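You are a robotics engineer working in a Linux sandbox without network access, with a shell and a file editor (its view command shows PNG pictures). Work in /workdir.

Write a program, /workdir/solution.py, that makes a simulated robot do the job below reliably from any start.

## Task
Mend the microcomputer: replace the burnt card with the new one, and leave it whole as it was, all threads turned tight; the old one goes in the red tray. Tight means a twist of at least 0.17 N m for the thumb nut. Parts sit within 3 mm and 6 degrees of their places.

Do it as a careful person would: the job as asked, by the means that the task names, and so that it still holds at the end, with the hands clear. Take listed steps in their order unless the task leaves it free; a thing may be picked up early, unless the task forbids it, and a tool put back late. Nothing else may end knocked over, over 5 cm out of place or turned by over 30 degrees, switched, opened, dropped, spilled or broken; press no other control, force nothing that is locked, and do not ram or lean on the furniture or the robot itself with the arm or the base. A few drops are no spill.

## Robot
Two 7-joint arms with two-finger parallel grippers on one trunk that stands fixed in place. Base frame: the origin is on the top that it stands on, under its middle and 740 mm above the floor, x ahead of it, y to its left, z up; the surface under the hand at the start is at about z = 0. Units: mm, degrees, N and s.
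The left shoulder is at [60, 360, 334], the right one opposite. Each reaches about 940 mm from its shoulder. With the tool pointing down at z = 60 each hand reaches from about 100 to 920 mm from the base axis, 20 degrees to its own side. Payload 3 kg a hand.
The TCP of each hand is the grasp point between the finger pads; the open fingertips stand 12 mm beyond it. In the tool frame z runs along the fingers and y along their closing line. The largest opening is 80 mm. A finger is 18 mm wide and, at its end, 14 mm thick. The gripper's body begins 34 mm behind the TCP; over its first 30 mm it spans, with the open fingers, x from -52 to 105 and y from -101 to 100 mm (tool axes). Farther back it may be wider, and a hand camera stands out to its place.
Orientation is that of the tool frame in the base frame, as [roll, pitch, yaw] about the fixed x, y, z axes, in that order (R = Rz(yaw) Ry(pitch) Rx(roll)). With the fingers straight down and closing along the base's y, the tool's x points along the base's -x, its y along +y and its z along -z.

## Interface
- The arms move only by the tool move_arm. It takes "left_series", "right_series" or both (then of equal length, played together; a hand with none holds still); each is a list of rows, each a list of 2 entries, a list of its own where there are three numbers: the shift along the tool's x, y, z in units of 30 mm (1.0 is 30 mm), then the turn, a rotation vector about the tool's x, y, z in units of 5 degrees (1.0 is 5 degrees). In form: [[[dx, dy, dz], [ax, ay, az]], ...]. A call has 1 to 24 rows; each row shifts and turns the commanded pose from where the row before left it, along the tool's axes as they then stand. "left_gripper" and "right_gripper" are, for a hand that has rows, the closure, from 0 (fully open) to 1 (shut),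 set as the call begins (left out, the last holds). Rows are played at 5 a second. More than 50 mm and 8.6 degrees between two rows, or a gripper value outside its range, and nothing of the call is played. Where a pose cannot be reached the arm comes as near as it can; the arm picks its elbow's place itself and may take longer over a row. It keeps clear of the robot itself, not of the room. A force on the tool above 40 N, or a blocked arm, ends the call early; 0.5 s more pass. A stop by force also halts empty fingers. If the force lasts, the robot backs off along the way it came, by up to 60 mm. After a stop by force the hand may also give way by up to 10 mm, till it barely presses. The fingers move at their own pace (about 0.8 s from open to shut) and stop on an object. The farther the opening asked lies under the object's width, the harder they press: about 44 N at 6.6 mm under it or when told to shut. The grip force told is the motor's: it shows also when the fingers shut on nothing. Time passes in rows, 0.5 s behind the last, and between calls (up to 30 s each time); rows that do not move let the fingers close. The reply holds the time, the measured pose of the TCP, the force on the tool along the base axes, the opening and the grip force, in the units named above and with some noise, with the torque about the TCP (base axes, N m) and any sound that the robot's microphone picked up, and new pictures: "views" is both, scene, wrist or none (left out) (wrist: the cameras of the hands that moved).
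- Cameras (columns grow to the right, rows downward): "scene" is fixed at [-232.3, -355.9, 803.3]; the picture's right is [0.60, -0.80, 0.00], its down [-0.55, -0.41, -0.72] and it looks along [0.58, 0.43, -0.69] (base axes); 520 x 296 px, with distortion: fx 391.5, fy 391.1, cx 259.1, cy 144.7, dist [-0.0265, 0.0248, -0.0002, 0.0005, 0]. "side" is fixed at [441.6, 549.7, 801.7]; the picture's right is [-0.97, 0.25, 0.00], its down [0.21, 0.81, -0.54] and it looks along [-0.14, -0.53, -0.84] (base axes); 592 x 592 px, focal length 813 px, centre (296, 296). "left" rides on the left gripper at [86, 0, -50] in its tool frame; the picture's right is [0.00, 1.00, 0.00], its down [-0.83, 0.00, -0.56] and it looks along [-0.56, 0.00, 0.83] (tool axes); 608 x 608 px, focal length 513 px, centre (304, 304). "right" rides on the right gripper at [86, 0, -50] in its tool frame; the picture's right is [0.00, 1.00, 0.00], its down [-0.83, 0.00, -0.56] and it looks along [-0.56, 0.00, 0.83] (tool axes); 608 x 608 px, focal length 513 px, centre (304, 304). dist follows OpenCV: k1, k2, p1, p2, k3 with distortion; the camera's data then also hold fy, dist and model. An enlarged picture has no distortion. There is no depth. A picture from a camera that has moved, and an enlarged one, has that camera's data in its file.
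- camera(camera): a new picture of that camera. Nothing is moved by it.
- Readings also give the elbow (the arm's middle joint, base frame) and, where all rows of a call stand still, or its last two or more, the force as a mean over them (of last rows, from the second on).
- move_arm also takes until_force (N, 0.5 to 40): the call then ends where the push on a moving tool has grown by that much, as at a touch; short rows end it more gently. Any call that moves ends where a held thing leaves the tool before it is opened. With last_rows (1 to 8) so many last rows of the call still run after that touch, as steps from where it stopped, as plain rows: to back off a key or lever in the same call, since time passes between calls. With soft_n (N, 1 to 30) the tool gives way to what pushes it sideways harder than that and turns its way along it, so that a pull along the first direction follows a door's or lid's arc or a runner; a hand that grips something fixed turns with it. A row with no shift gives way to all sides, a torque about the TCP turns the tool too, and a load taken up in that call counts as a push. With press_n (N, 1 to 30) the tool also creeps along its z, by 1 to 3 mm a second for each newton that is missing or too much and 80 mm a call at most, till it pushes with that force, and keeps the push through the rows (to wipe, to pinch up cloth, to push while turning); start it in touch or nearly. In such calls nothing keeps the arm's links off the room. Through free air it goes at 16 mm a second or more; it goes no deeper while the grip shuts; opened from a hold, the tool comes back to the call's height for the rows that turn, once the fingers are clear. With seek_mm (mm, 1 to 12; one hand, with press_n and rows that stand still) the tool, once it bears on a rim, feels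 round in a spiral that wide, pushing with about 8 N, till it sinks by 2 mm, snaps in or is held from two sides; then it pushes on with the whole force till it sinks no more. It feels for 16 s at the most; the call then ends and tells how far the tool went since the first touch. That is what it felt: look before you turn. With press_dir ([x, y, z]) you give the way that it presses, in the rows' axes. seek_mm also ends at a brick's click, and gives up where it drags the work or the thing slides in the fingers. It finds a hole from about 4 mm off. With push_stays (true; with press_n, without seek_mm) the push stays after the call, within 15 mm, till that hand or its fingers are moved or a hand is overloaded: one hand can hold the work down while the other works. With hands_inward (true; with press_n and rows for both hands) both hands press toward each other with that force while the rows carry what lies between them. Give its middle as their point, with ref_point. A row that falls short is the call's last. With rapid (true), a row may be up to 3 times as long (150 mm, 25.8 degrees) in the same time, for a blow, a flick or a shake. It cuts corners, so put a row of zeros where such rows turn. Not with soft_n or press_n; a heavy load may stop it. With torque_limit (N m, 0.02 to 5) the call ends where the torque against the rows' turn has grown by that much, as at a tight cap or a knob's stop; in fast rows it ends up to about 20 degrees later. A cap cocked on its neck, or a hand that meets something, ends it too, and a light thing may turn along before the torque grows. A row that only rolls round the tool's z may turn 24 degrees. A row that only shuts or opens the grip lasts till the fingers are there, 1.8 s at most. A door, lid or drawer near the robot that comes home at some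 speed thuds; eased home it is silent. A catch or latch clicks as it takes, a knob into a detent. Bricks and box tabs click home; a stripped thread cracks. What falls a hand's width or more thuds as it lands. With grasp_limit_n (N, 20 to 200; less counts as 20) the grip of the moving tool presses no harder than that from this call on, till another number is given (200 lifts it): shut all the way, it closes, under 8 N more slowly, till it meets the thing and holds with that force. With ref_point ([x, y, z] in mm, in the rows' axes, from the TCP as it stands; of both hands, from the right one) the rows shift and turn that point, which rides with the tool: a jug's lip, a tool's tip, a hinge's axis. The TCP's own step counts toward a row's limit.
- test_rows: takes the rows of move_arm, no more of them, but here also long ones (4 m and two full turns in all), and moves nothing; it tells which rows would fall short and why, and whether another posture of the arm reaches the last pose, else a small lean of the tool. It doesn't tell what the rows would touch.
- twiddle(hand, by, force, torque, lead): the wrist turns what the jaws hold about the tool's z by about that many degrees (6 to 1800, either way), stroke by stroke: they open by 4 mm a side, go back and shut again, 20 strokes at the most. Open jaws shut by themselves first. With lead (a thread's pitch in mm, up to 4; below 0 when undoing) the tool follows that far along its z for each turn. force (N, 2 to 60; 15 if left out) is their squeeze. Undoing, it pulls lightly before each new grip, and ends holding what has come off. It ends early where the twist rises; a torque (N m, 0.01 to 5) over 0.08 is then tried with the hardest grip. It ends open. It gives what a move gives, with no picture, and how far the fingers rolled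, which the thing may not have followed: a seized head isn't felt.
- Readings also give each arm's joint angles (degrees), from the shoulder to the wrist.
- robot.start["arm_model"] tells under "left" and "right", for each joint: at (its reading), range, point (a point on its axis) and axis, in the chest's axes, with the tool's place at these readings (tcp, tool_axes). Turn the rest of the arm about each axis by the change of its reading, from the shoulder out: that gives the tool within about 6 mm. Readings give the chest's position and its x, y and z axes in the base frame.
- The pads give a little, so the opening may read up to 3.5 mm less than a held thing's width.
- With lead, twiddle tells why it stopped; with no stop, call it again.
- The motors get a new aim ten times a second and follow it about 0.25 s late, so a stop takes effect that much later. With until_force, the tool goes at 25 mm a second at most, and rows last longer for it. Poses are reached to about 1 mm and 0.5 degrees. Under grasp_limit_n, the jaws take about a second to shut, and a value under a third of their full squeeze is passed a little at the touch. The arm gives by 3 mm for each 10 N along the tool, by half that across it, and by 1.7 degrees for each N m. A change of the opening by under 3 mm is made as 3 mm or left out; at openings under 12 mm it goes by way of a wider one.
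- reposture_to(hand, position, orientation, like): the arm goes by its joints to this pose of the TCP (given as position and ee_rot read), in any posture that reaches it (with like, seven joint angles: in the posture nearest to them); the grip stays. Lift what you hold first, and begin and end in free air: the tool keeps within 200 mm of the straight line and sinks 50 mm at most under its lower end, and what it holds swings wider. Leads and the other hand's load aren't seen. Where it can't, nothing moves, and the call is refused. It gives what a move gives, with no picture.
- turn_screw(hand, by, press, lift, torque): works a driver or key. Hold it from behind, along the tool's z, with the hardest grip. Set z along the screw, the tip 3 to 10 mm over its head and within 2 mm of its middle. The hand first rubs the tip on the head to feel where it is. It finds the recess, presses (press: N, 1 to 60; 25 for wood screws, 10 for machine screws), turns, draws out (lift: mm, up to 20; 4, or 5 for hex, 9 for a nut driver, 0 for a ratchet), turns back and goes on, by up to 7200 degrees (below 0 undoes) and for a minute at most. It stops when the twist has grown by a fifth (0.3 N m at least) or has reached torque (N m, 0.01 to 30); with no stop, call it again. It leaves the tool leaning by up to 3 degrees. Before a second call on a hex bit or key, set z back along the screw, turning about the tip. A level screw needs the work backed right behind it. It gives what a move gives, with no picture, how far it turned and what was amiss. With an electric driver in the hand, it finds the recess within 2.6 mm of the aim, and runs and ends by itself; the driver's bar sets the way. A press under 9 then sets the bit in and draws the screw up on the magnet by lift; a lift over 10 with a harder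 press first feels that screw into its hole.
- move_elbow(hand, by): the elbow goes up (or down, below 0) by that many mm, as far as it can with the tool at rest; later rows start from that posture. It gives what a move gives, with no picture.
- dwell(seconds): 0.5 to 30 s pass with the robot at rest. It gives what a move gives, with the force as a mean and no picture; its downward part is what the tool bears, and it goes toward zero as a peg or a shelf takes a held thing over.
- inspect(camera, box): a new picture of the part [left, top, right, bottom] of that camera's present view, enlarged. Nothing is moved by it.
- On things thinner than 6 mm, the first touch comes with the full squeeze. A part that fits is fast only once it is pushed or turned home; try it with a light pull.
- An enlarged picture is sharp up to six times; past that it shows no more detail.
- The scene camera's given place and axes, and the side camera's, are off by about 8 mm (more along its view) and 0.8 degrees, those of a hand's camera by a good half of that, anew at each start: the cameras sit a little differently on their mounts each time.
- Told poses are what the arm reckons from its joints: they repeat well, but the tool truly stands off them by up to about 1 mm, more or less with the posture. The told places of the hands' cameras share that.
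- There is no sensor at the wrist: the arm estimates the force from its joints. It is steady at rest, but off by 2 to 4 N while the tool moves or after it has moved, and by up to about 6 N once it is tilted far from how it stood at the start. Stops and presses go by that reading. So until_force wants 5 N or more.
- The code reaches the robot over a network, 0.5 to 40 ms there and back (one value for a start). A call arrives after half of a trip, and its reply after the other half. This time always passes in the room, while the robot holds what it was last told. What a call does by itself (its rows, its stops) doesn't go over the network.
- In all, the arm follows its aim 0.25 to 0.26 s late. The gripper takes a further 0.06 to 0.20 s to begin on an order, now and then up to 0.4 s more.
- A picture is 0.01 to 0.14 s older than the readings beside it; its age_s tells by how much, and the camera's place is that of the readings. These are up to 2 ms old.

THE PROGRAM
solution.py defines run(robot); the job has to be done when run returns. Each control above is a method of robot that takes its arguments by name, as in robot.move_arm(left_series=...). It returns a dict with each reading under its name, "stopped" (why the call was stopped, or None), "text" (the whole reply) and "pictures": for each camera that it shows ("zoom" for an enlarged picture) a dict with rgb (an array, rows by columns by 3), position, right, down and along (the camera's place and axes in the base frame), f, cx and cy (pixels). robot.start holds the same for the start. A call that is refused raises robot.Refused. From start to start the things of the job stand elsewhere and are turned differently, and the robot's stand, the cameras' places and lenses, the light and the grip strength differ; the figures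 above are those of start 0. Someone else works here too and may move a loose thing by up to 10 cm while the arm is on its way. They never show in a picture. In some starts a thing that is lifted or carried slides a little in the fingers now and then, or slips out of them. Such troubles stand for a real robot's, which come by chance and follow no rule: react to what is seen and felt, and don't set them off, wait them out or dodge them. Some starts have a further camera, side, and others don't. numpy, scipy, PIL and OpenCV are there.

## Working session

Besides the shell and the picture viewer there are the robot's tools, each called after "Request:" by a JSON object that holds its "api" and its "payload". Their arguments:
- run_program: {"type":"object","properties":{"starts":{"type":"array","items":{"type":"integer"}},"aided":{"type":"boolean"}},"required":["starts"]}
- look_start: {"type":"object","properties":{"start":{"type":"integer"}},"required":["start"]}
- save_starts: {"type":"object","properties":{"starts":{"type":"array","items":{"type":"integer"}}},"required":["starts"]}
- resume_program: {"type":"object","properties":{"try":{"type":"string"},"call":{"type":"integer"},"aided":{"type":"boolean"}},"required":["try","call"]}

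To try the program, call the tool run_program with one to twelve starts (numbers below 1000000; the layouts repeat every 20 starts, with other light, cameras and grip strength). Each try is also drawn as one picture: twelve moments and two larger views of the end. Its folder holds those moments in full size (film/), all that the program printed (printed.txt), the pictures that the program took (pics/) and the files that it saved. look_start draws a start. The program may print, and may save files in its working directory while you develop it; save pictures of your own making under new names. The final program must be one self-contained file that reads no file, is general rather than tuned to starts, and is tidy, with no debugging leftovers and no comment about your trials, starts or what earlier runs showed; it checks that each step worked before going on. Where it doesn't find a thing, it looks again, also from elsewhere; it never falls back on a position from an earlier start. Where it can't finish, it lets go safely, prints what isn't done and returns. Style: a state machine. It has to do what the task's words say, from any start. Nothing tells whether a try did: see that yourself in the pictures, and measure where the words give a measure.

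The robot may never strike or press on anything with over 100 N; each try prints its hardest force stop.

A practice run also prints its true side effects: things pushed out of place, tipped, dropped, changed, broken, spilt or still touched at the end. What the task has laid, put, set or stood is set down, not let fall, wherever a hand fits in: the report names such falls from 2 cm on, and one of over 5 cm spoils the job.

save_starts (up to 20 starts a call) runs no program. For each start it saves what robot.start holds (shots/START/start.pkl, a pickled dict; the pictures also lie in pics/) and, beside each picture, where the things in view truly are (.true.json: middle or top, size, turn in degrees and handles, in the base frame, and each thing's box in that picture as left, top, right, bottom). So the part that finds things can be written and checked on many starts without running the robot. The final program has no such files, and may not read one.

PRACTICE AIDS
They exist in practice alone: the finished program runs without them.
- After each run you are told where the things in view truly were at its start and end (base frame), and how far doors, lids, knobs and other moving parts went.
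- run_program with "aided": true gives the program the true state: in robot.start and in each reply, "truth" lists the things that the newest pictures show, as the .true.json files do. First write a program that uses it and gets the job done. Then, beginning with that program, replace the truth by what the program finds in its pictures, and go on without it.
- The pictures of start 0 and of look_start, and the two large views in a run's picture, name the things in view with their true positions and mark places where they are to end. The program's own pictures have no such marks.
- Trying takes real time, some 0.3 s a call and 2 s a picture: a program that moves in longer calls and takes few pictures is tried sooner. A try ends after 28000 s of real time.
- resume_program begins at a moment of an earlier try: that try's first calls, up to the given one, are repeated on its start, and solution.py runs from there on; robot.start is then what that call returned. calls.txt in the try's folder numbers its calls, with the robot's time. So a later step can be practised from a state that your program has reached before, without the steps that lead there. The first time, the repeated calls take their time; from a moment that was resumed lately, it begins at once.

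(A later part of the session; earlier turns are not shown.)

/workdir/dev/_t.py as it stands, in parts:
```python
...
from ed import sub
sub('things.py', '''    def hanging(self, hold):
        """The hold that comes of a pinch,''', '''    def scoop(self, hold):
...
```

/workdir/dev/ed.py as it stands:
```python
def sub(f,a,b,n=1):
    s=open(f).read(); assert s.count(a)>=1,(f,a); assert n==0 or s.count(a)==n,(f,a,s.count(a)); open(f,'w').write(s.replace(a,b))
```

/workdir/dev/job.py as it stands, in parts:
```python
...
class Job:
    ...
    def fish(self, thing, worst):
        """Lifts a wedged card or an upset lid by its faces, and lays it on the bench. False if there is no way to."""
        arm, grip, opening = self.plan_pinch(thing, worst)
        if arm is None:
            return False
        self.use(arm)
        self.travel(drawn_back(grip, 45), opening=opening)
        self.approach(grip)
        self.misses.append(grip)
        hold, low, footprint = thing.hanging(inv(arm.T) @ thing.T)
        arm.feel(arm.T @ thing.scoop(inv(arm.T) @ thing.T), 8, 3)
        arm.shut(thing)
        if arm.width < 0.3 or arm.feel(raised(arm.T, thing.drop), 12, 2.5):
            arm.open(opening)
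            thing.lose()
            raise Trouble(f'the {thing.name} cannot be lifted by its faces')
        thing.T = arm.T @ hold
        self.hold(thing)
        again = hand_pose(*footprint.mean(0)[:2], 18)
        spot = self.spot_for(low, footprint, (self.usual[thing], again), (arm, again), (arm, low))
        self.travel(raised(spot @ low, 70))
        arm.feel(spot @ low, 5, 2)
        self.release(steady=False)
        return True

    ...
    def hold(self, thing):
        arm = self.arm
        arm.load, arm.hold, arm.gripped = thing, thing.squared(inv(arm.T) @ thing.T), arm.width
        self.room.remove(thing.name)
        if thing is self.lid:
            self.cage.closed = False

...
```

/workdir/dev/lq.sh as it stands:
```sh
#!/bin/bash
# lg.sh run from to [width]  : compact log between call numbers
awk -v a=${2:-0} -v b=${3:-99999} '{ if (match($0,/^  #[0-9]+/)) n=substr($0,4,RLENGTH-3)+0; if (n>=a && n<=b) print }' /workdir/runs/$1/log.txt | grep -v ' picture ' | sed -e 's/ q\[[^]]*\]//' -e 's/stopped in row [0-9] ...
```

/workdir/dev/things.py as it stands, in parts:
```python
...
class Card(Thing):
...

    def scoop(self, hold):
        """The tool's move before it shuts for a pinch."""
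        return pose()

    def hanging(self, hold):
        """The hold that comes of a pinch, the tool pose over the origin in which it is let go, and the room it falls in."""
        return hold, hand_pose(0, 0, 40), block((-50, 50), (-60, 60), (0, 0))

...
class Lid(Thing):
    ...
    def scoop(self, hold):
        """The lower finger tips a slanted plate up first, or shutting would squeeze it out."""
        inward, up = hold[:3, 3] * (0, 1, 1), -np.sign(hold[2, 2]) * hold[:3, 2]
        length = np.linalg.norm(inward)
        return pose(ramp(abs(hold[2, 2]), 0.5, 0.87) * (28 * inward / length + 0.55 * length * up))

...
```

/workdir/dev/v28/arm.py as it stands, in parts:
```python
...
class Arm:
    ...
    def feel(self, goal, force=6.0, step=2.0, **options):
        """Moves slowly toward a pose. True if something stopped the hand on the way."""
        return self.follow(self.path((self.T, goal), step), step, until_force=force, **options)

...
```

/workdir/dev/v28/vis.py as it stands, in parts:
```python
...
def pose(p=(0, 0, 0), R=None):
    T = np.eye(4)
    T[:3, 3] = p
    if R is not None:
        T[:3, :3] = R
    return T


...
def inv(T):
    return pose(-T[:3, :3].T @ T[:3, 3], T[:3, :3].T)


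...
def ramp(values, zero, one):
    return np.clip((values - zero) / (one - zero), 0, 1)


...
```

```bash
cd /workdir/dev; sed -n 420,852p job.py
```

```text
        outside = np.any(np.abs(carry(inv(self.cage.last) @ thing.T, thing.cloud.mean(0))[:2]) > (44, 80))
        return outside and (tilt_of(thing.T) > 12 or not isinstance(thing, Card))

    def bring_out(self, thing, tight):
        """Tries to get a thing into the open. False if there is no way to."""
        loose = self.lies_loose(thing)
        return ((thing is self.lid or not loose) and self.fish(thing, tight - 10)) or (loose and self.drag(thing))

    def take(self, thing):
        """Grips and lifts a thing. Where the hand has no room, or keeps missing it, it is brought into the open first."""
        for moves in range(4):
            self.locate(thing)
            arm, grip, tight = self.plan_grip(thing)
            tight += 30 * self.missed(grip, 25, 180) if arm else 0
            if tight < 55 or moves == 3 or not self.bring_out(thing, tight):
                break
        if arm is None:
            raise Trouble(f'there is no way to take the {thing.name}')
        self.use(arm)
        self.travel(drawn_back(grip, 45), opening=thing.opening)
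        before = thing.middle
        self.confirm(thing)
        grip = pose(thing.middle - before) @ grip
        self.grasp(thing, min(thing.grips(thing.T), key=lambda T: angle_between(T, grip) + distance(T, grip), default=grip))
        self.lift()

    def approach(self, grip):
        """Feels the way to a grip. True if the hand got there, or nearly."""
        arm = self.arm
        arm.go(drawn_back(grip, 35), 10)
        touched = arm.feel(drawn_back(grip, 6), 9, 5) or arm.feel(grip, 6, 1.5)
        there = distance(arm.T, grip) <= 6
        if touched:
            arm.go(drawn_back(arm.T, 2))
        return there

    def grasp(self, thing, grip):
        if not self.approach(grip) or not self.arm.shut(thing):
            thing.lose()
            self.misses.append(grip)
            raise Trouble(f'the fingers missed the {thing.name}')
        self.hold(thing)

    def hold(self, thing):
        arm = self.arm
        arm.load, arm.hold, arm.gripped = thing, thing.squared(inv(arm.T) @ thing.T), arm.width
        self.room.remove(thing.name)
        if thing is self.lid:
            self.cage.closed = False

    def lift(self, pull=None):
        """Lifts the load clear of its seat. A card that stands askew is first set straight, so that it does not bind."""
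        arm, thing = self.arm, self.arm.load
        T = arm.T @ arm.hold
        if isinstance(thing, Card) and 3 < tilt_of(T) < 25:
            straight = upright(*carry(T, (0, 0, -55)), yaw_of(T)) @ pose((0, 0, 55))
            arm.feel(straight @ inv(arm.hold), 10)
        start = arm.T
        if arm.feel(raised(start, thing.lift), pull or thing.pull, 2.5) or arm.force[2] < -11:
            self.misses.append(start)
            if arm.feel(raised(start, -3), 11, 2):
                self.release(steady=False)
            raise Trouble(f'the {thing.name} is caught')
        self.regard()

    def lower(self, goal):
        """Lowers the load till it touches; that has to be at about the goal's height."""
        arm = self.arm
        if arm.feel(raised(goal, 10), 9, 5):
            raise Trouble(f'something was in the way of the {arm.load.name}')
        arm.feel(raised(goal, -8), 5, 1.2)

    def release(self, steady=True):
        """Lets the load go and draws the hand back. Unless it stands steady, it has to be sought afterwards."""
        arm, thing = self.arm, self.arm.load
        self.found(thing, arm.T @ arm.hold)
        if not steady:
            thing.lose()
        arm.open(thing.opening)
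        arm.go(drawn_back(arm.T, 45), 15)

    def resting(self, tilt):
        """The tool pose over the origin, at this tilt, in which the hand or its load just touches the bench."""
        tool = hand_pose(0, 0, 0, 0, tilt)
        return raised(tool, -carry(tool, self.arm.cloud)[:, 2].min())

    def spot_for(self, tool, footprint, *next_uses):
        """A free spot for the load that also suits the first of the next uses (arm, tool pose) that it can."""
        arm, thing = self.arm, self.arm.load
        spots = (self.room.free_spot([(arm, raised(tool, 4)), use], footprint, thing.opening) for use in next_uses)
        spot = next((spot for spot in spots if spot is not None), None)
        note('    spot', show(spot))  #dev
        self.room.remove('doubtful spot')
        if spot is None:
            raise Trouble(f'there is no room for the {thing.name}')
        return spot

    def touch_bench(self, tool, footprint, *next_uses):
        """Sets the load on a free spot. One where it meets something is not chosen the next time."""
        spot = self.spot_for(tool, footprint, *next_uses)
        self.travel(raised(spot @ tool, 30))
        self.room.place('doubtful spot', carry(spot, footprint) * (1, 1, 0))
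        self.lower(spot @ tool)
        self.room.remove('doubtful spot')

    def put_down(self):
        """Puts the load on the bench, as nearly at rest as the hand allows, where it can be taken in a better grip."""
        arm, thing, lean = self.arm, self.arm.load, lean_of(self.arm.hold)
        wanted = min((wrap(lean + rest) for rest in thing.rests), key=lambda tilt: abs(tilt - 15))
        tilt = np.clip(wanted, *LOW_TILTS)
        again = hand_pose(0, 0, 18, 0, np.clip(wrap(tilt - lean), *LOW_TILTS))
        taker = arm if self.able(thing, arm, arm.hold) else self.other(arm)
        tool = self.resting(tilt)
        self.touch_bench(tool, carry(tool @ arm.hold, thing.cloud), (taker, again), (arm, again), (arm, raised(tool, 4)))
        self.release(steady=abs(wanted - tilt) < 5 and tilt_of(arm.T @ arm.hold) < 15)
        if thing.T is not None:
            self.confirm(thing)

    def pivot(self):
        """Trails the card's lower edge over the bench while the hand sinks and rights itself, so that the card swings into line."""
        arm, card, lean = self.arm, self.arm.load, lean_of(self.arm.hold)
        way, hinge = np.sign(lean), pose(carry(arm.hold, (0, 0, -5)))
        tilt = np.clip(lean + 15 * way, *PIVOT_TILTS)
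        start, slant = self.resting(tilt), min(abs(tilt), 36)
        x, y, height = (start @ hinge)[:3, 3]
        length = height / np.cos(np.radians(tilt - lean))
        sink = height - length * np.cos(np.radians(slant))
        end = hand_pose(x + 5 * way * sink, y, height - sink, 0, way * slant) @ inv(hinge)
        self.touch_bench(start, carry_each([start @ arm.hold, end @ arm.hold], card.cloud).reshape(-1, 3), (arm, end))
        bench = arm.T @ inv(start)
        arm.play([STILL], 0, grasp_limit_n=20)
        arm.feel(bench @ end, 25, 2.5)
        slant = np.degrees(np.arccos(min((inv(bench) @ arm.T @ hinge)[2, 3] / length, 1)))
        arm.hold = hinge @ pose(R=turn('y', lean - way * (180 - tilt_of(arm.T) - slant))) @ inv(hinge) @ arm.hold
        arm.shut(card)
        arm.go(raised(arm.T, 30), 5)
        self.regard()

    def fetch(self, thing):
        """Gets a thing into a hand that can bring it to its place; if need be, by way of the bench."""
        for _ in range(6):
            if self.arm.load is not thing:
                self.take(thing)
            arm = self.arm
            if not self.hindrance(thing, arm, arm.hold):
                return arm
            if self.can_pivot(thing, arm, arm.hold):
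                self.pivot()
            else:
                self.put_down()
        raise Trouble(f'the {thing.name} cannot be got into a good grip')

    def aim(self, thing):
        """Measures the load once more, over its place."""
        self.regard()
        if self.hindrance(thing, self.arm, self.arm.hold):
            raise Trouble(f'the {thing.name} has turned in the fingers')

    # The states

    def survey(self):
        arm, views = self.left, []
        for either in (self.left, self.right):
            either.rise(400)
            either.go(either.round_shoulder(0, 380))
        self.right.stand_by()
        for x, y, tilt in ((385, 570, 34), (385, 450, 34), (350, 60, 15), (270, 160, 34), (270, -110, 34)):
            arm.swing(hand_pose(x, y, 430, 0, tilt))
            views.append(arm.look())
        self.spot_cage(views)
        arm.swing(self.over_cage(arm, 360))
        self.calibrate()
        for view in views:
            view.T = view.told @ arm.mount
        self.room = Room(views, [self.left.shoulder, self.right.shoulder], self.cage.T[:2, 3])
        self.found(self.cage, self.cage.T)
        for thing, z in ((self.tray, 0), (self.new, STANDING_TOP)):
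            guesses = [(score - tilt_of(T) / 300 - distance(T, self.cage.T) / 1500, T) for k in range(len(views))
                       for score, T in thing.guesses(views[k:] + views[:k], None, [z + thing.centre[2]])]
            score, T = max(guesses, key=first, default=(0, None))
            note('    survey', thing.name, round(score, 2), show(T))  #dev
            if score > 0.3:
                self.found(thing, upright(*carry(T, thing.centre)[:2], z, yaw_of(T)))
            thing.lose(thing.T if score > 0.3 else self.cage.T)

    def grip_on_stud(self, nut, yaw):
        """Takes a fresh grip on a nut that sits on its stud, at this yaw of the wrist."""
        arm = self.arm
        arm.roll_to(yaw, opening=nut.opening - 3)
        grip = nut.grip(nut.T, hand_pose(0, 0, 0, yaw)[:3, :3])
        if arm.z > grip[2, 3] + 10:
            arm.go(raised(grip, 20), 10)
            touched = arm.feel(grip, 8, 4)
        else:
            touched = arm.go(grip)
        if touched or not arm.shut(nut):
            nut.lose()
            raise Trouble(f'the fingers missed the {nut.name}')

    def undo(self, nut):
        if nut.height is None:
            return
        arm = self.usual[nut]
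        self.see_cage(arm, 165, nut.side * STUD_Y)
        low, high = arm.roll_range(nut.middle)
        for _ in range(14):
            self.grip_on_stud(nut, low)
            if arm.roll_to(high):
                raise Trouble(f'the {nut.name} does not turn')
            self.on_stud(nut, min(nut.height + PITCH * (high - low) / 360, THREAD))
            before = arm.z
            if nut.height > THREAD / 2 and not arm.feel(raised(arm.T, 6), 5, 1):
                nut.T, nut.height = raised(nut.T, arm.z - before), None
                self.hold(nut)
                return self.lift()
            arm.open(nut.opening - 3)
        raise Trouble(f'the {nut.name} does not come off')

    def park(self, thing):
        """Puts a thing down, upright and with room about it. One that has fallen like that may stay."""
        if self.arm.load is not thing:
            self.locate(thing)
            if thing in self.nuts and thing.height is not None:
                return f'undo the {thing.name}'
            self.room.remove(thing.name)
            clear = self.room.height(carry(thing.T, thing.cloud), 8) < 1
            arm, grip, _ = self.plan_grip(thing)
            if clear and arm and tilt_of(thing.T) < thing.level and not self.hindrance(thing, arm, inv(grip) @ thing.T):
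                return None
            self.take(thing)
        self.put_down()
        return f'put the {thing.name} aside'

    def plan_lay(self, arm, hold):
        """The cost and tool pose for holding the burnt card as flat as the room allows, its low edge in the tray."""
        tools = np.array([self.tray.T @ hand_pose(0, 0, 0, yaw, tilt) for tilt in range(-25, 56, 5) for yaw in range(0, 360, 10)])
        cards, costs = tools @ hold, []
        for tool, card in zip(tools, cards):
            down = -card[:2, 2] / (np.linalg.norm(card[:2, 2]) + 1e-6)
            tool[:2, 3] += self.tray.T[:2, 3] - carry(card, (0, 0, -70))[:2] + 35 * down
            tool[2, 3] += Tray.FLOOR - carry(tool @ hold, self.old.cloud)[:, 2].min()
            steep = np.degrees(np.arccos(min(abs(card[2, 1]), 1)))
            costs.append(max(steep, 30) + 100 * (steep > 68) + 0.2 * abs(wrap(yaw_of(tool) - yaw_of(self.tray.T), 90)))
        costs = costs + arm.strain(tools) + self.room.crowding(tools, self.old.opening) + [25 * self.missed(T, 25, 20) for T in tools]
        return next(((costs[k], tools[k]) for k in np.argsort(costs) if costs[k] < 125 and arm.reaches(tools[k])), (np.inf, None))

    def pull(self):
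        card = self.old
        if self.slot is not None and (card.T is None or self.arm.load):
            return
        self.use(self.left)
        self.locate(self.tray)
        view = self.see_cage(self.left, 165)
        yellow = painted([view], np.array([self.cage.slot(y) for y in Cage.SLOTS]), Card.paint[:1])
        note('    slots', yellow)  #dev
        if yellow.max() < 0.15:
            raise Trouble('none of the cards is like the new one')
        self.slot = Cage.SLOTS[yellow.argmax()]
        self.cage.filled = [y for y in Cage.SLOTS if y != self.slot]
        self.found(card, self.cage.slot(self.slot))
        grips = [self.slot_grip(card, self.left, tilt) for tilt in (0, -15, 25)]
        costs = [self.plan_lay(self.left, inv(grip) @ card.T)[0] for grip in grips]
        note('    lays', np.array(costs))  #dev
        self.grasp_in_slot(card, grips[np.argmin(np.add(costs, (0, 12, 12)))])
        self.lift(pull=20)

    def slot_grip(self, card, arm, tilt):
        like = card.T @ hand_pose(0, 0, 0, 90 * arm.sense, tilt)
        return min(card.grips(card.T), key=lambda T: angle_between(T, like))

    def grasp_in_slot(self, card, grip):
        self.arm.go(drawn_back(grip, 45), opening=card.opening)
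        self.grasp(card, grip)

    def scrap(self):
        card, tray = self.old, self.tray
        self.locate(tray)
        if self.arm.load is not card:
            self.locate(card)
            offset = carry(inv(tray.T) @ card.T, (0, 0, -35))
            if np.abs(offset[:2]).max() < 30 and offset[2] < 22:
                return None
            self.take(card)
        goal = self.plan_lay(self.arm, self.arm.hold)[1]
        note('    lay', show(goal))  #dev
        if goal is None:
            self.put_down()
            raise Trouble('the tray cannot be reached in this grip')
        self.travel(raised(goal, 45))
        before = tray.T
        self.confirm(tray)
        self.misses.append(goal)
        self.lower(pose(tray.T[:3, 3] - before[:3, 3]) @ goal)
        self.release(steady=False)
        return 'lay the burnt card in the tray'

    def in_slot(self, T):
        """True if a card at this pose stands in the slot's guides."""
        offset = inv(self.cage.slot(self.slot)) @ T
        return np.all(np.abs(offset[:3, 3]) < (3, 5, 6)) and angle_between(offset, pose()) < 6

    def insert(self):
        card = self.new
        if not self.arm.load:
            self.use(self.right)
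            self.locate(card)
        self.locate(self.cage)
        if not self.arm.load and self.in_slot(card.T):
            return
        arm = self.fetch(card)
        self.travel(raised(self.cage.slot(self.slot), 90) @ inv(arm.hold))
        self.confirm(self.cage)
        arm.descend(raised(self.cage.slot(self.slot), 50) @ inv(arm.hold))
        self.aim(card)
        self.confirm(self.cage)
        goal = self.cage.slot(self.slot) @ inv(arm.hold)
        arm.settle(raised(goal, 42))
        arm.feel(raised(goal, -3), 8, 2)
        if arm.z > goal[2, 3] + 5:
            raise Trouble('the new card does not go into its slot')

    def seat(self):
        """The card is home when it has snapped in, or stands as low as the others after being pressed twice."""
        card = self.new
        self.locate(self.cage)
        self.locate(card)
        if not self.in_slot(self.arm.T @ self.arm.hold if self.arm.load else card.T):
            return 'put the new card in its slot'
        if not self.arm.load:
            self.see_cage(self.right, 165)
            self.found(card, self.cage.slot(self.slot))
            self.grasp_in_slot(card, self.slot_grip(card, self.right, 0))
        arm = self.arm
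        arm.play([STILL] * 10, press_n=28, press_dir=(-arm.T[2, :3]).tolist())
        snapped, self.presses = 'snap' in arm.reply['text'], self.presses + 1
        arm.play(arm.rows([arm.T, raised(arm.T, GIVE * max(arm.force[2], 0))], 3))
        self.release()
        view = self.see_cage(arm, 165)
        T, share = fit([view], Model(card.solids[:1]), self.cage.slot(self.slot), (2, 0.3, 3, 0, 2, 0), (12, 6, 3, 2))
        note('    seated', snapped, show(inv(self.cage.slot(self.slot)) @ T), share); compare(card, T)  #dev
        if not snapped and (self.presses < 2 or T[2, 3] > self.cage.slot(self.slot)[2, 3] + 1.5):
            raise Trouble('the new card has not snapped in')
        self.cage.filled = Cage.SLOTS

    def lid_is_on(self):
        return distance(self.lid.T, self.cage.last) < 3.5 and angle_between(self.lid.T, self.cage.last) < 2

    def close(self):
        lid = self.lid
        if self.arm.load is not lid:
            self.locate(lid)
            if self.lid_is_on():
                self.cage.closed = True
                return self.found(self.cage, upright(*lid.T[:2, 3], LID_TOP, yaw_of(lid.T)))
            if lid.bottom < LID_TOP / 2:
                self.see_cage(self.plan_grip(lid)[0] or self.arm, 165)
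        arm = self.fetch(lid)
        self.travel(raised(self.cage.last, 30) @ inv(arm.hold))
        self.aim(lid)
        goal = self.cage.last @ inv(arm.hold)
        arm.settle(raised(goal, 16))
        if not arm.ease_on(raised(goal, -6), 7, 1.5, within=8):
            self.put_down()
            raise Trouble('the lid does not go over the studs')
        self.release()
        self.confirm(lid)
        return 'put the lid on'

    def nut_over_stud(self, nut, height):
        """The tool pose that holds a nut upright, with its foot over the stud, this high above its seat."""
        arm = self.arm
        tool = self.over_cage(arm, 0) @ pose(R=turn('y', lean_of(arm.hold)))
        foot = (0, 0, -nut.LENGTH)
        return pose(carry(self.stud(nut, height), foot) - carry(tool @ arm.hold, foot)) @ tool

    def set_nut(self, nut):
        self.locate(self.cage)
        self.locate(nut)
        if nut.height is not None:
            return
        arm = self.fetch(nut)
        self.travel(self.nut_over_stud(nut, 30))
        self.confirm(self.cage)
        self.aim(nut)
        seat = self.nut_over_stud(nut, 0)
        arm.settle(raised(seat, 14))
        if not arm.ease_on(raised(seat, 2), 5, 1, within=THREAD):
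            raise Trouble(f'the {nut.name} does not go over its stud')
        self.release()
        self.on_stud(nut, THREAD)

    def gauge(self, nut):
        """Measures how far a nut on its stud stands above its seat."""
        T, share = fit([self.arm.look()], nut.model_at(nut.T), nut.T, (0.7, 0.7, 2, 0, 0, 0), (12, 6, 3, 2))
        note('    height', show(T), round(share, 2)); compare(nut, T)  #dev
        if share > 0.5:
            self.on_stud(nut, nut.height + T[2, 3] - nut.T[2, 3])

    def tighten(self, nut):
        """Runs the nut down in long strokes, pressing till the thread has caught, and then pulls it tight."""
        again = f'set the {nut.name} on its stud'
        if nut.height is None:
            return again
        arm = self.usual[nut]
        self.see_cage(arm, 165, nut.side * STUD_Y)
        low, high = arm.roll_range(nut.middle)
        stalls = 0
        for _ in range(20):
            self.grip_on_stud(nut, high)
            press = {'press_n': 5} if nut.height > THREAD - 1.2 else {}
            stopped = arm.roll_to(low, torque_limit=0.3, **press)
            self.on_stud(nut, nut.height - PITCH * (high - arm.heading(arm.T)) / 360)
            arm.open(nut.opening - 3)
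            self.gauge(nut)
            stalls = stalls + 1 if stopped or nut.height > THREAD - 1.2 else 0
            if stalls > 4 or (stopped and nut.height < 1.5):
                break
        if nut.height > 1.5:
            self.undo(nut)
            return again
        self.grip_on_stud(nut, (low + high) / 2)
        for _ in range(2):
            arm.read(self.robot.twiddle(hand=arm.hand, by=720, force=nut.squeeze, torque=0.3, lead=PITCH))
            if 'rose to the torque' not in arm.reply['text']:
                raise Trouble(f'the {nut.name} is not tight yet')
        self.see_cage(arm, 165, nut.side * STUD_Y)
        return None


def run(robot):
    robot = Counted(robot)  #dev
    return develop(robot, Job)  #dev
    Job(robot).run()
```

```bash
cd /workdir/dev; cat arm.py room.py; cat build.py; cat h_drop.py; cat h_cards.py
```

```text
POINT_DOWN = turn('y', 180)
STILL = [[0, 0, 0], [0, 0, 0]]
FINGERTIP, EYE = 13.3, np.array([86, 0, -50])
BENCH_DEPTH = 630.0
HAND_BODY = np.vstack([block((-20, 20), (-101, 101), (-34, -34), 20), block((-52, -52), (-18, 18), (-85, -45), 20),
                       block((66, 110), (-24, 24), (-62, -36), 26), block((-30, 30), (-101, 101), (-100, -100), 40)]
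                      + [arc((0, 0, z), radius, count=16).points for radius, z in ((88, -105), (70, -170), (70, -250))])


class Trouble(Exception):
    """A step did not go as it should."""


def hand_pose(x, y, z, yaw=0.0, tilt=0.0):
    """Fingers down; at yaw 0 they close along y. A tilt of 34 makes the camera look straight down."""
    return pose((x, y, z), turn('z', yaw) @ POINT_DOWN @ turn('y', tilt))


def lean_of(hold):
    """The tilt of the hand at which a thing held like this is upright."""
    return np.degrees(np.arctan2(hold[0, 2], -hold[2, 2]))


def finger_cloud(opening):
    finger = block((-9, 9), (opening / 2 + 2, opening / 2 + 14), (-8, FINGERTIP), 12)
    return np.vstack([finger, finger * (1, -1, 1)])


def rubbing(tools, opening, pillars):
    """For each tool pose, how much the fingers meet or pinch some pillars (x, y, half length, half width, top)."""
    swept = block((-9, 9), (-opening / 2 - 14, opening / 2 + 14), (-20, FINGERTIP - 1), 4)
    x, y, z = np.moveaxis(carry_each(tools, swept), -1, 0)
    gaps = np.min([np.max([np.abs(x - u) - length, np.abs(y - v) - width, z - top], 0) for u, v, length, width, top in pillars], 0)
    return np.sqrt(np.sum(np.maximum(2 - gaps, 0), 1))


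class Arm:
    """One arm with its gripper and hand camera. `load` is the thing it holds, `hold` that thing's pose in the tool."""

    def __init__(self, robot, hand):
        self.robot, self.hand = robot, hand
        self.sense = 1 if hand == 'right' else -1
        model = robot.start['arm_model'][hand]
        chest = pose(robot.start['chest position'], np.transpose(robot.start['chest axes']))
        self.pivots, self.axes = carry(chest, model['point']), model['axis'] @ chest[:3, :3].T
        self.home, self.home_angles = chest @ pose(model['tcp'], np.transpose(model['tool_axes'])), model['at']
        self.limits = np.transpose(model['range'])
        self.shoulder = self.pivots[0, :2]
        self.mount = self.load = self.hold = None
        self.barred, self.twisted, self.gripped = [], False, 0.0
        self.read(robot.start)

    def read(self, reply):
        self.reply = reply
        self.T = pose(reply[self.hand + '_position'],
                      Rot.from_euler('xyz', reply[self.hand + '_ee_rot'], degrees=True).as_matrix())
        self.width, self.force = reply[self.hand + '_width'], reply[self.hand + '_wrist_force']
        trace(self)  #dev
        if self.load and (self.width < 0.6 * self.gripped - 0.2 or 'left the tool' in (reply['stopped'] or '')):
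            thing, self.load = self.load, None
            thing.lose(self.T @ self.hold)
            raise Trouble(f'the {thing.name} slipped out of the fingers')
        return reply['stopped']

    @property
    def z(self):
        return self.T[2, 3]

    @property
    def cloud(self):
        """Points on the hand and its load, in the tool frame."""
        return np.vstack([HAND_BODY, finger_cloud(self.width)] + ([carry(self.hold, self.load.cloud)] if self.load else []))

    def bearing(self, p):
        """Direction and distance of a point from the shoulder's upright axis."""
        d = np.asarray(p)[..., :2] - self.shoulder
        return np.degrees(np.arctan2(d[..., 1], d[..., 0])), np.hypot(d[..., 0], d[..., 1])

    def roll_range(self, p):
        """The lowest and highest yaw that the wrist allows at a point."""
        middle = self.bearing(p)[0] + 45 * self.sense
        return middle - 140, middle + 140

    def heading(self, T):
        """The yaw of a tool pose, counted so that the wrist never has to pass its stop."""
        middle = np.mean(self.roll_range(T[..., :3, 3]), 0)
        return middle + wrap(np.degrees(np.arctan2(-T[..., 0, 1], T[..., 1, 1])) - middle)

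    def strain(self, T):
        """A cost for tool poses near the arm's limits, the robot itself or the back of the bench; infinite beyond them."""
        wrist = T[..., :3, 3] - 207 * T[..., :3, 2]
        radius = self.bearing(wrist)[1]
        outward = np.degrees(np.arcsin(np.sum(T[..., :2, 2] * (wrist[..., :2] - self.shoulder), -1) / radius))
        bend = (radius - 330) / 9 + (wrist[..., 2] - 207) / 7 - outward
        trunk, other = (np.linalg.norm(wrist[..., :2] - place, axis=-1) for place in (0, self.shoulder * (1, -1)))
        roll = np.abs(self.heading(T) - np.mean(self.roll_range(T[..., :3, 3]), 0))
        cost = (10 * (ramp(radius, 325, 280) + ramp(radius, 690, 760) + ramp(roll, 115, 145)) + roll / 60
                + 20 * (ramp(trunk, 160, 110) + ramp(other, 270, 170) + ramp(bend, 10, -25)))
        within = (radius > 280) & (radius < 760) & (roll < 145) & (bend > -28)
        return np.where(within & (other > 210) & (wrist[..., 0] < BENCH_DEPTH - 70), cost, np.inf)

    def tool_at(self, angles):
        T = pose()
        turns = Rot.from_rotvec(self.axes * np.subtract(angles, self.home_angles)[:, None], degrees=True)
        for pivot, R in zip(self.pivots, turns.as_matrix()):
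            T = T @ pose(pivot - R @ pivot, R)
        return T @ self.home

    def posture(self, T):
        """Joint angles that reach a tool pose with the elbow uppermost, or None."""
        if np.isinf(self.strain(T)):
            return None

        def errors(angles):
            miss = inv(T) @ self.tool_at(angles)
            return np.r_[miss[:3, 3], 3 * Rot.from_matrix(miss[:3, :3]).as_rotvec(degrees=True), 0.03 * angles[2]]

        direction = self.bearing(carry(T, (0, 0, -207)))[0]
        start = np.array([self.sense * direction, 0, 0, 130, 0, 50, self.sense * (direction - self.heading(T))])
        low, high = self.limits.copy()
        low[[2, 4, 5]], high[[2, 4]] = (-25, -75, -28), (25, 75)
        found = least_squares(errors, np.clip(start, low + 1, high - 1), bounds=(low, high), x_scale=30, max_nfev=30)
        return found.x if np.abs(found.fun[:6]).max() < 1 else None

    def reaches(self, T):
        """True if the arm can come down on a pose, and has not failed to get to one like it before."""
        if sum(np.linalg.norm((T - other)[:2, 3]) < 45 and angle_between(T, other) < 22 for other in self.barred) > 1:
            return False
        return self.posture(T) is not None and self.posture(raised(T, 70)) is not None

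    def path(self, ends, step, finer=1):
        """Poses along the straight line between two, or along an arc where the line passes too near the shoulder."""
        places = np.array([T[:3, 3] for T in ends])
        yaws = [self.heading(T) for T in ends]
        leans = [turn('z', -yaw) @ T[:3, :3] for yaw, T in zip(yaws, ends)]
        lean = Rot.from_matrix(leans[0].T @ leans[1]).as_rotvec()
        angle = abs(yaws[1] - yaws[0]) + np.degrees(np.linalg.norm(lean))
        count = finer * int(np.ceil(max(np.linalg.norm(places[1] - places[0]) / step, angle / 8.4, 1)))
        points = np.linspace(*places, count + 1)
        directions, radii = self.bearing(places)
        if self.bearing(points)[1].min() < min(320, *radii) - 2:
            directions, radii = np.radians(np.linspace(*directions, count + 1)), np.linspace(*radii, count + 1)
            points[:, :2] = self.shoulder + radii[:, None] * np.c_[np.cos(directions), np.sin(directions)]
        return np.array([pose(point, turn('z', np.interp(s, (0, 1), yaws)) @ leans[0] @ Rot.from_rotvec(s * lean).as_matrix())
                         for point, s in zip(points, np.linspace(0, 1, count + 1))])

    def play(self, rows, opening=None, **options):
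        """Plays rows. Returns why they were stopped, or None."""
        if opening is not None:
            options[self.hand + '_gripper'] = float(1 - opening / 80)
        for start in range(0, len(rows), 24):
            stopped = self.read(self.robot.move_arm(**{self.hand + '_series': rows[start:start + 24]}, **options))
            if stopped or 'out of reach' in self.reply['text']:
                return stopped
        return None

    def rows(self, path, step):
        """The rows that lead from the present pose through all of a path but its first pose."""
        poses, rows = [self.T], []
        for T in path[1:]:
            count = int(np.ceil(max(distance(T, poses[-1]) / (1.3 * step), angle_between(T, poses[-1]) / 8.55))) or 1
            turned = Rot.from_matrix(poses[-1][:3, :3].T @ T[:3, :3]).as_rotvec() / count
            for point in np.linspace(poses[-1][:3, 3], T[:3, 3], count + 1)[1:]:
                rows.append([(carry(inv(poses[-1]), point) / 30).tolist(), (np.degrees(turned) / 5).tolist()])
                poses.append(pose(point, poses[-1][:3, :3] @ Rot.from_rotvec(turned).as_matrix()))
        return rows

    def follow(self, path, step, **options):
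        """Moves along a path. True if something stopped the hand; where the arm falls short, it goes back."""
        if self.play(self.rows(path, step), **options):
            return True
        if distance(self.T, path[-1]) > 8 or angle_between(self.T, path[-1]) > 5:
            self.barred += [path[-1]] * (2 if distance(self.T, path[-1]) < 40 else 1)
            self.twisted = True
            reached = np.argmin([distance(self.T, T) + angle_between(self.T, T) for T in path])
            self.play(self.rows(path[reached::-1], step), until_force=9)
            raise Trouble(f'the {self.hand} hand did not get where it was sent')
        return False

    def go_along(self, path, step, **options):
        if self.follow(path, step, **options):
            raise Trouble(f'something was in the way of the {self.hand} hand')

    def go(self, goal, step=35.0, **options):
        """Moves through free air."""
        self.go_along(self.path((self.T, goal), step), step, **options)

    def descend(self, goal):
        """Moves toward a pose near things, ready to stop."""
        self.go(goal, 5, until_force=9)

    def settle(self, goal):
        """Comes down on a pose in short moves, each of which corrects what the one before missed."""
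        for height in (5, 2, 0):
            self.go(raised(goal, height), 5)

    def feel(self, goal, force=6.0, step=2.0, **options):
        """Moves slowly toward a pose. True if something stopped the hand on the way."""
        return self.follow(self.path((self.T, goal), step), step, until_force=force, **options)

    def ease_on(self, goal, force, step, within):
        """Lowers a load with a hole, feeling round if it bears on the stud. True if it ends this near to the pose."""
        self.feel(goal, force, step)
        if self.z > goal[2, 3] + within:
            self.play([STILL] * 2, press_n=6, seek_mm=3)
        return self.z <= goal[2, 3] + within

    def rise(self, z, step=35.0):
        if self.z < z - 1:
            self.go(raised(self.T, z - self.z), step)

    def raise_elbow(self):
        """Brings the elbow uppermost again if it has sagged to one side."""
        toward_wrist = self.bearing(carry(self.T, (0, 0, -207)))[0]
        toward_elbow, radius = self.bearing(self.reply[self.hand + '_elbow'])
        if radius * abs(np.sin(np.radians(toward_elbow - toward_wrist))) > 50:
            self.read(self.robot.move_elbow(hand=self.hand, by=300))

    def swing(self, goal):
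        """Moves by the joints, high over everything, into the posture with the elbow uppermost."""
        angles = self.posture(goal)
        if angles is None:
            raise Trouble(f'a place is out of the {self.hand} arm\'s reach')
        self.read(self.robot.reposture_to(
            hand=self.hand, position=goal[:3, 3].tolist(), like=angles.tolist(),
            orientation=Rot.from_matrix(goal[:3, :3]).as_euler('xyz', degrees=True).tolist()))
        self.twisted = False

    def round_shoulder(self, direction, radius):
        x, y = self.shoulder + radius * turn('z', direction * self.sense)[:2, 0]
        return hand_pose(x, y, 400, direction * self.sense)

    def stand_by(self):
        """Swings the raised arm out to its own side, out of the other's way."""
        self.swing(self.round_shoulder(0, 380))
        self.swing(self.round_shoulder(-85, 590))

    def roll_to(self, yaw, **options):
        """Turns about the fingers' axis. Returns why it was stopped, or None."""
        degrees = self.heading(self.T) - yaw
        count = int(np.ceil(abs(degrees) / 23.9)) or 1
        return self.play([[[0, 0, 0], [0, 0, degrees / count / 5]]] * count, **options)

    def open(self, opening):
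        self.load = None
        self.play([STILL], opening)

    def shut(self, thing):
        """Grips a thing. True if the fingers stopped at about its width."""
        self.play([STILL], 0, grasp_limit_n=thing.squeeze)
        return 0.6 * thing.width < self.width < thing.width + 4

    def look(self, at_load=False):
        """A new picture, in which the fingers count as screens; so does the load, unless it is what is looked at."""
        screens = [(FINGER, self.T @ pose(R=turn('z', side)) @ pose((0, self.width / 2, 0))) for side in (0, 180)]
        if self.load and not at_load:
            screens += [(solid, self.T @ self.hold) for solid in self.load.solids]
        return View(self.robot.camera(camera=self.hand)['pictures'][self.hand], self.mount, screens)


class Room:
    """Heights of what stands on the bench, on a grid; what was not seen to be bare top counts as tall."""
    CELL, CORNER, SHAPE = 4.0, np.array([-60.0, -620.0]), (190, 350)
    UNKNOWN, WALL = 130.0, 400.0

    def __init__(self, views, shoulders, work):
        self.xy = self.CORNER + self.CELL * np.stack(np.indices(self.SHAPE), -1)
        pixels = [view.project(np.dstack([self.xy, np.zeros(self.SHAPE)])) for view in views]
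        seen = np.array([view.sees(uv) for view, uv in zip(views, pixels)])
        warm, green = np.moveaxis([view.sample(view.hues, uv) for view, uv in zip(views, pixels)], -1, 0)
        plain = seen & (np.abs(green - np.median(green[seen])) < 0.3)
        mat, wood = np.percentile(warm[plain], (6, 80))
        bare = plain & ((np.abs(warm - mat) < 0.16) | (np.abs(warm - wood - 0.14) < 0.33))
        blocked = cv2.morphologyEx((~bare.any(0)).astype(np.uint8), cv2.MORPH_OPEN, np.ones((3, 3)))
        self.fixed = np.where(seen.any(0), self.UNKNOWN * blocked, self.WALL)
        self.add_leaflet(blocked * seen.any(0), 1 - blocked, work)
        robot = [((0, 0), 66, 110), ((-20, 0), 50, self.WALL)] + [(shoulder, 104, self.WALL) for shoulder in shoulders]
        for centre, radius, height in robot:
            self.fixed[np.linalg.norm(self.xy - centre, axis=-1) < radius] = height
        self.fixed[(self.xy[..., 0] < -40) | (self.xy[..., 0] > BENCH_DEPTH)] = self.WALL
        self.things, self.grown = {}, {}

    def add_leaflet(self, blocked, bare, work):
        """Finds the leaflet, a tall board that leans back behind the work, as a wedge."""
        behind = (self.xy[..., 0] > work[0] + 80) & (np.abs(self.xy[..., 1] - work[1]) < 260)
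        steps = self.CELL * np.arange(-70, 71)
        grid = np.stack(np.meshgrid(steps, steps, indexing='ij'), -1)
        evidence = cv2.copyMakeBorder(np.float32(blocked) - bare, 70, 70, 70, 70, cv2.BORDER_CONSTANT)
        best, foot = 0.6, None
        for yaw in range(-40, 41, 2):
            depth, along = np.moveaxis(grid @ turn('z', yaw)[:2, :2], -1, 0)
            board = (depth >= 0) & (depth < 60) & (np.abs(along) < 210)
            around = (depth > -30) & (depth < 60) & (np.abs(along) < 240)
            score = cv2.matchTemplate(evidence, np.float32(2 * board) - around, cv2.TM_CCORR) / around.sum() * behind
            cell = np.unravel_index(score.argmax(), score.shape)
            if score[cell] > best:
                best, foot = score[cell], upright(*self.xy[cell], 0, yaw)
        note('leaflet', round(best, 2), show(foot))  #dev
        if foot is not None:
            depth, along = np.moveaxis((self.xy - foot[:2, 3]) @ foot[:2, :2], -1, 0)
            wedge = (depth > -12) & (np.abs(along) < 215)
            self.fixed[wedge] = np.where(depth > 200, self.WALL, np.clip(2 * depth + 15, 0, 270))[wedge]

    def cells(self, points):
        cells = np.round((points[..., :2] - self.CORNER) / self.CELL).astype(int)
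        return tuple(np.moveaxis(np.clip(cells, 0, np.subtract(self.SHAPE, 1)), -1, 0))

    def spread(self, heights, margin):
        size = 2 * round(margin / self.CELL) + 1
        return cv2.dilate(heights, cv2.getStructuringElement(cv2.MORPH_ELLIPSE, (size, size)))

    def place(self, name, points):
        """Notes where a known thing stands now. The first time, it takes the place of its blot in the map."""
        heights = np.zeros(self.SHAPE)
        np.maximum.at(heights, self.cells(points), np.maximum(points[:, 2], 2))
        if name not in self.things:
            outline = cv2.convexHull(np.int32(np.column_stack(self.cells(points)[::-1])))
            blot = self.spread(cv2.fillConvexPoly(np.zeros(self.SHAPE, np.uint8), outline, 1), 24)
            self.fixed[(blot > 0) & (self.fixed == self.UNKNOWN)] = 0
        self.things[name], self.grown = heights, {}

    def remove(self, name):
        self.things[name], self.grown = np.zeros(self.SHAPE), {}

    def gap(self, points, margin=10):
        """How far each set of points (..., n, 3) stays above what stands within `margin` of it."""
        if margin not in self.grown:
            self.grown[margin] = self.spread(np.max([self.fixed, *self.things.values()], 0), margin)
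        return np.min(points[..., 2] - self.grown[margin][self.cells(points)], -1)

    def height(self, points, margin):
        """The height of the tallest thing within `margin` of each set of points, seen from above."""
        return -self.gap(points * (1, 1, 0), margin)

    def crowding(self, tools, opening):
        """A cost for each tool pose: 0 where the hand is well clear of everything, 50 or more where it may touch."""
        body, fingers = carry_each(tools, HAND_BODY), carry_each(tools, finger_cloud(opening))
        return sum(cost * (self.gap(body, margin) < 4) + cost / 2 * (self.gap(fingers, margin) < 0.5)
                   for margin, cost in ((4, 100), (12, 10), (20, 3)))

    def safe_heights(self, tools, cloud):
        """For each tool pose, the height at which a cloud (tool frame) is well clear of what is below it."""
        points = carry_each(tools, cloud) - tools[:, None, 2:3, 3] * UP
        return np.minimum(np.maximum(15 - self.gap(points), 30 - points[..., 2].min(1)), 350)

    def ways_out(self, footprint):
        """Ways to draw a footprint along the bench, each a series of shifts and turns, with costs for what it bumps into."""
        about, shares = pose(footprint.mean(0)), np.linspace(0, 1, 13)[:, None] ** (1, 1, 1, 1, 1, 2)
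        moves = np.array([(*shift, 0, 0, yaw) for far in (25, 45, 70, 100, 140)
                          for shift in arc((0, 0, 0), far, count=24).points for yaw in (0, -20, 20, -45, 45, -80, 80)])
        ways = about @ nudge((moves[:, None] * shares).reshape(-1, 6)) @ inv(about)
        bumps = (self.height(carry_each(ways, footprint)[:, :, None], 8) > 1).mean(1).reshape(len(moves), -1)
        costs = 800 * (bumps - np.minimum.accumulate(bumps, 1)).max(1) + 100 * bumps.mean(1) + 300 * bumps[:, -1]
        return ways.reshape(len(moves), -1, 4, 4), costs + np.linalg.norm(moves * (1, 1, 1, 1, 1, 2), axis=1) / 15

    def overhang(self, frames):
        """A cost for working at places so near to something tall that the hand or the forearm has little room."""
        to_wall, to_leaflet, to_cage = (
            self.CELL * cv2.distanceTransform(np.uint8(~tall), cv2.DIST_L2, 5)[self.cells(frames[:, :3, 3])]
            for tall in (self.fixed == self.WALL, (self.fixed > 150) & (self.fixed < self.WALL), self.things['cage'] > 0))
        return 600 * ramp(to_wall, 150, 75) + 600 * ramp(to_leaflet, 215, 65) + 500 * ramp(to_cage, 120, 40)

    def free_spot(self, uses, footprint, opening):
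        """The best shift and turn along the bench for a thing's footprint and the (arm, tool pose) pairs that go with it."""
        places = np.dstack([self.xy, np.zeros(self.SHAPE)])[::4, ::4].reshape(-1, 1, 3)
        frames = nudge([(*place, 0, 0, yaw) for place in places[self.height(places, 30) < 1, 0] for yaw in range(0, 360, 15)])
        arm, tools = uses[0][0], frames @ uses[0][1]
        costs = (np.linalg.norm((tools - arm.T)[:, :2, 3], axis=1) + 0.6 * np.abs(arm.heading(tools) - arm.heading(arm.T))
                 + 8 * sum(user.strain(frames @ T) for user, T in uses) + self.overhang(frames))
        order = np.argsort(costs)[:np.isfinite(costs).sum()]
        for some in np.array_split(order, len(order) // 4000 + 1):
            under = carry_each(frames[some], footprint)
            crowding = sum(self.crowding(frames[some] @ T, opening) for _, T in uses)
            crowding = crowding + sum(cost * (self.height(under, margin) > 1) for margin, cost in ((16, 100), (28, 8), (44, 4)))
            best = np.argsort(costs[some] + 12 * crowding)
            for frame in frames[some][best[crowding[best] < 30][:40]]:
                if all(user.reaches(frame @ T) for user, T in uses):
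                    return frame
        return None
import sys,re,pickle,base64,py_compile
a=sys.argv[1:]
parts=open('/workdir/dev/parts').read().split()
src=''.join(open('/workdir/dev/'+f).read() for f in parts)
if a[:1]==['final']:
    src=''.join(l for l in src.splitlines(True) if not l.rstrip().endswith('#dev'))
else:
    src+=open('/workdir/dev/dbg.py').read()
    for x in a:
        if x.endswith('.py'): src+='\n\n'+open(x).read()
        if x.endswith('.bin'):
            st=pickle.load(open('/workdir/shots/0/start.pkl','rb')); st.pop('pictures',None)
            src+="\nBLOB = %r\n"%base64.b64encode(pickle.dumps((open(x,'rb').read(),st))).decode()
open('/workdir/solution.py','w').write(src)
compile(src,'solution.py','exec'); print(len(src.splitlines()),'lines')
def hook(job):
    rng = np.random.default_rng(int(abs(job.robot.start['left_position'][0] * 10) + job.robot.start['pictures']['left']['rgb'].sum() % 9973) if 'pictures' in job.robot.start else 1)
    left = [2]
    plain = Arm.play
    def play(self, rows, opening=None, **options):
        moving = self.load and len(rows) > 2 and 'press_n' not in options and np.abs(np.array(rows)[:, 0]).sum() > 0.6
        if moving and left[0] and rng.random() < (0.07 if 'until_force' not in options else 0.03):
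            left[0] -= 1
            k = int(rng.integers(1, len(rows)))
            stopped = plain(self, rows[:k], opening, **options)
            if stopped: return stopped
            note('SABOTAGE', self.load.name, show(self.T @ self.hold))
            plain(self, [STILL], self.width + 6)
            plain(self, [STILL], 0)
        return plain(self, rows, opening, **options)
    Arm.play = play
def hook(job):
    rng = np.random.default_rng(int(abs(job.robot.start['left_position'][0] * 10) + job.robot.start['pictures']['left']['rgb'].sum() % 9973) if 'pictures' in job.robot.start else 1)
    left = {'new card': 2, 'burnt card': 1}
    LIMIT[0] = 800
    plain = Arm.play
    import sys
    def play(self, rows, opening=None, **options):
        f = sys._getframe(1); names = []
        while f: names.append(f.f_code.co_name); f = f.f_back
        names = [n for n in names if n not in ('play', 'follow', 'go_along', 'go')]
        if self.load and left.get(self.load.name) and len(rows) > 2 and names[0] == 'travel' and names[1] in ('insert', 'scrap'):
            T, near = self.T, []
            for k, (s, r) in enumerate(rows):
                T = T @ pose(30 * np.array(s), Rot.from_rotvec(5 * np.array(r), degrees=True).as_matrix())
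                p = carry(inv(job.cage.last) @ T @ self.hold, (0, 0, -35))
                if abs(p[0]) < 85 and abs(p[1]) < 125: near.append(k + 1)
            if near:
                left[self.load.name] -= 1
                k = int(rng.choice(near))
                stopped = plain(self, rows[:k], opening, **options)
                if stopped: return stopped
                note('SABOTAGE', self.load.name, show(self.T @ self.hold), 'in cage', show(inv(job.cage.last) @ self.T @ self.hold))
                plain(self, [STILL], self.width + 6)
                plain(self, [STILL], 0)
        return plain(self, rows, opening, **options)
    Arm.play = play
```

```bash
cd /workdir/dev; ./py <<'EOF'
from ed import sub
sub('things.py','''    def scoop(self, hold):
        """The tool's move before it shuts for a pinch."""
        return pose()

''','')
sub('things.py','''    def scoop(self, hold):
        """The lower finger tips a slanted plate up first, or shutting would squeeze it out."""
        inward, up = hold[:3, 3] * (0, 1, 1), -np.sign(hold[2, 2]) * hold[:3, 2]
        length = np.linalg.norm(inward)
        return pose(ramp(abs(hold[2, 2]), 0.5, 0.87) * (28 * inward / length + 0.55 * length * up))

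''','')
sub('job.py','''        arm.feel(arm.T @ thing.scoop(inv(arm.T) @ thing.T), 8, 3)
''','')
EOF
./lq.sh 032_start158 0 60 200 | head -90
```

```text
#0 t0.0 L __init__<__init__<develop p[567.8 220.2 290.0] y0.0 F[0.0, 0.0, 0.0] T0.0 w79.9 
#0 t0.0 R __init__<__init__<develop p[543.1 -358.7 312.8] y0.0 F[0.0, 0.0, 0.0] T0.0 w79.9 
STATE put the lid aside call 173
```

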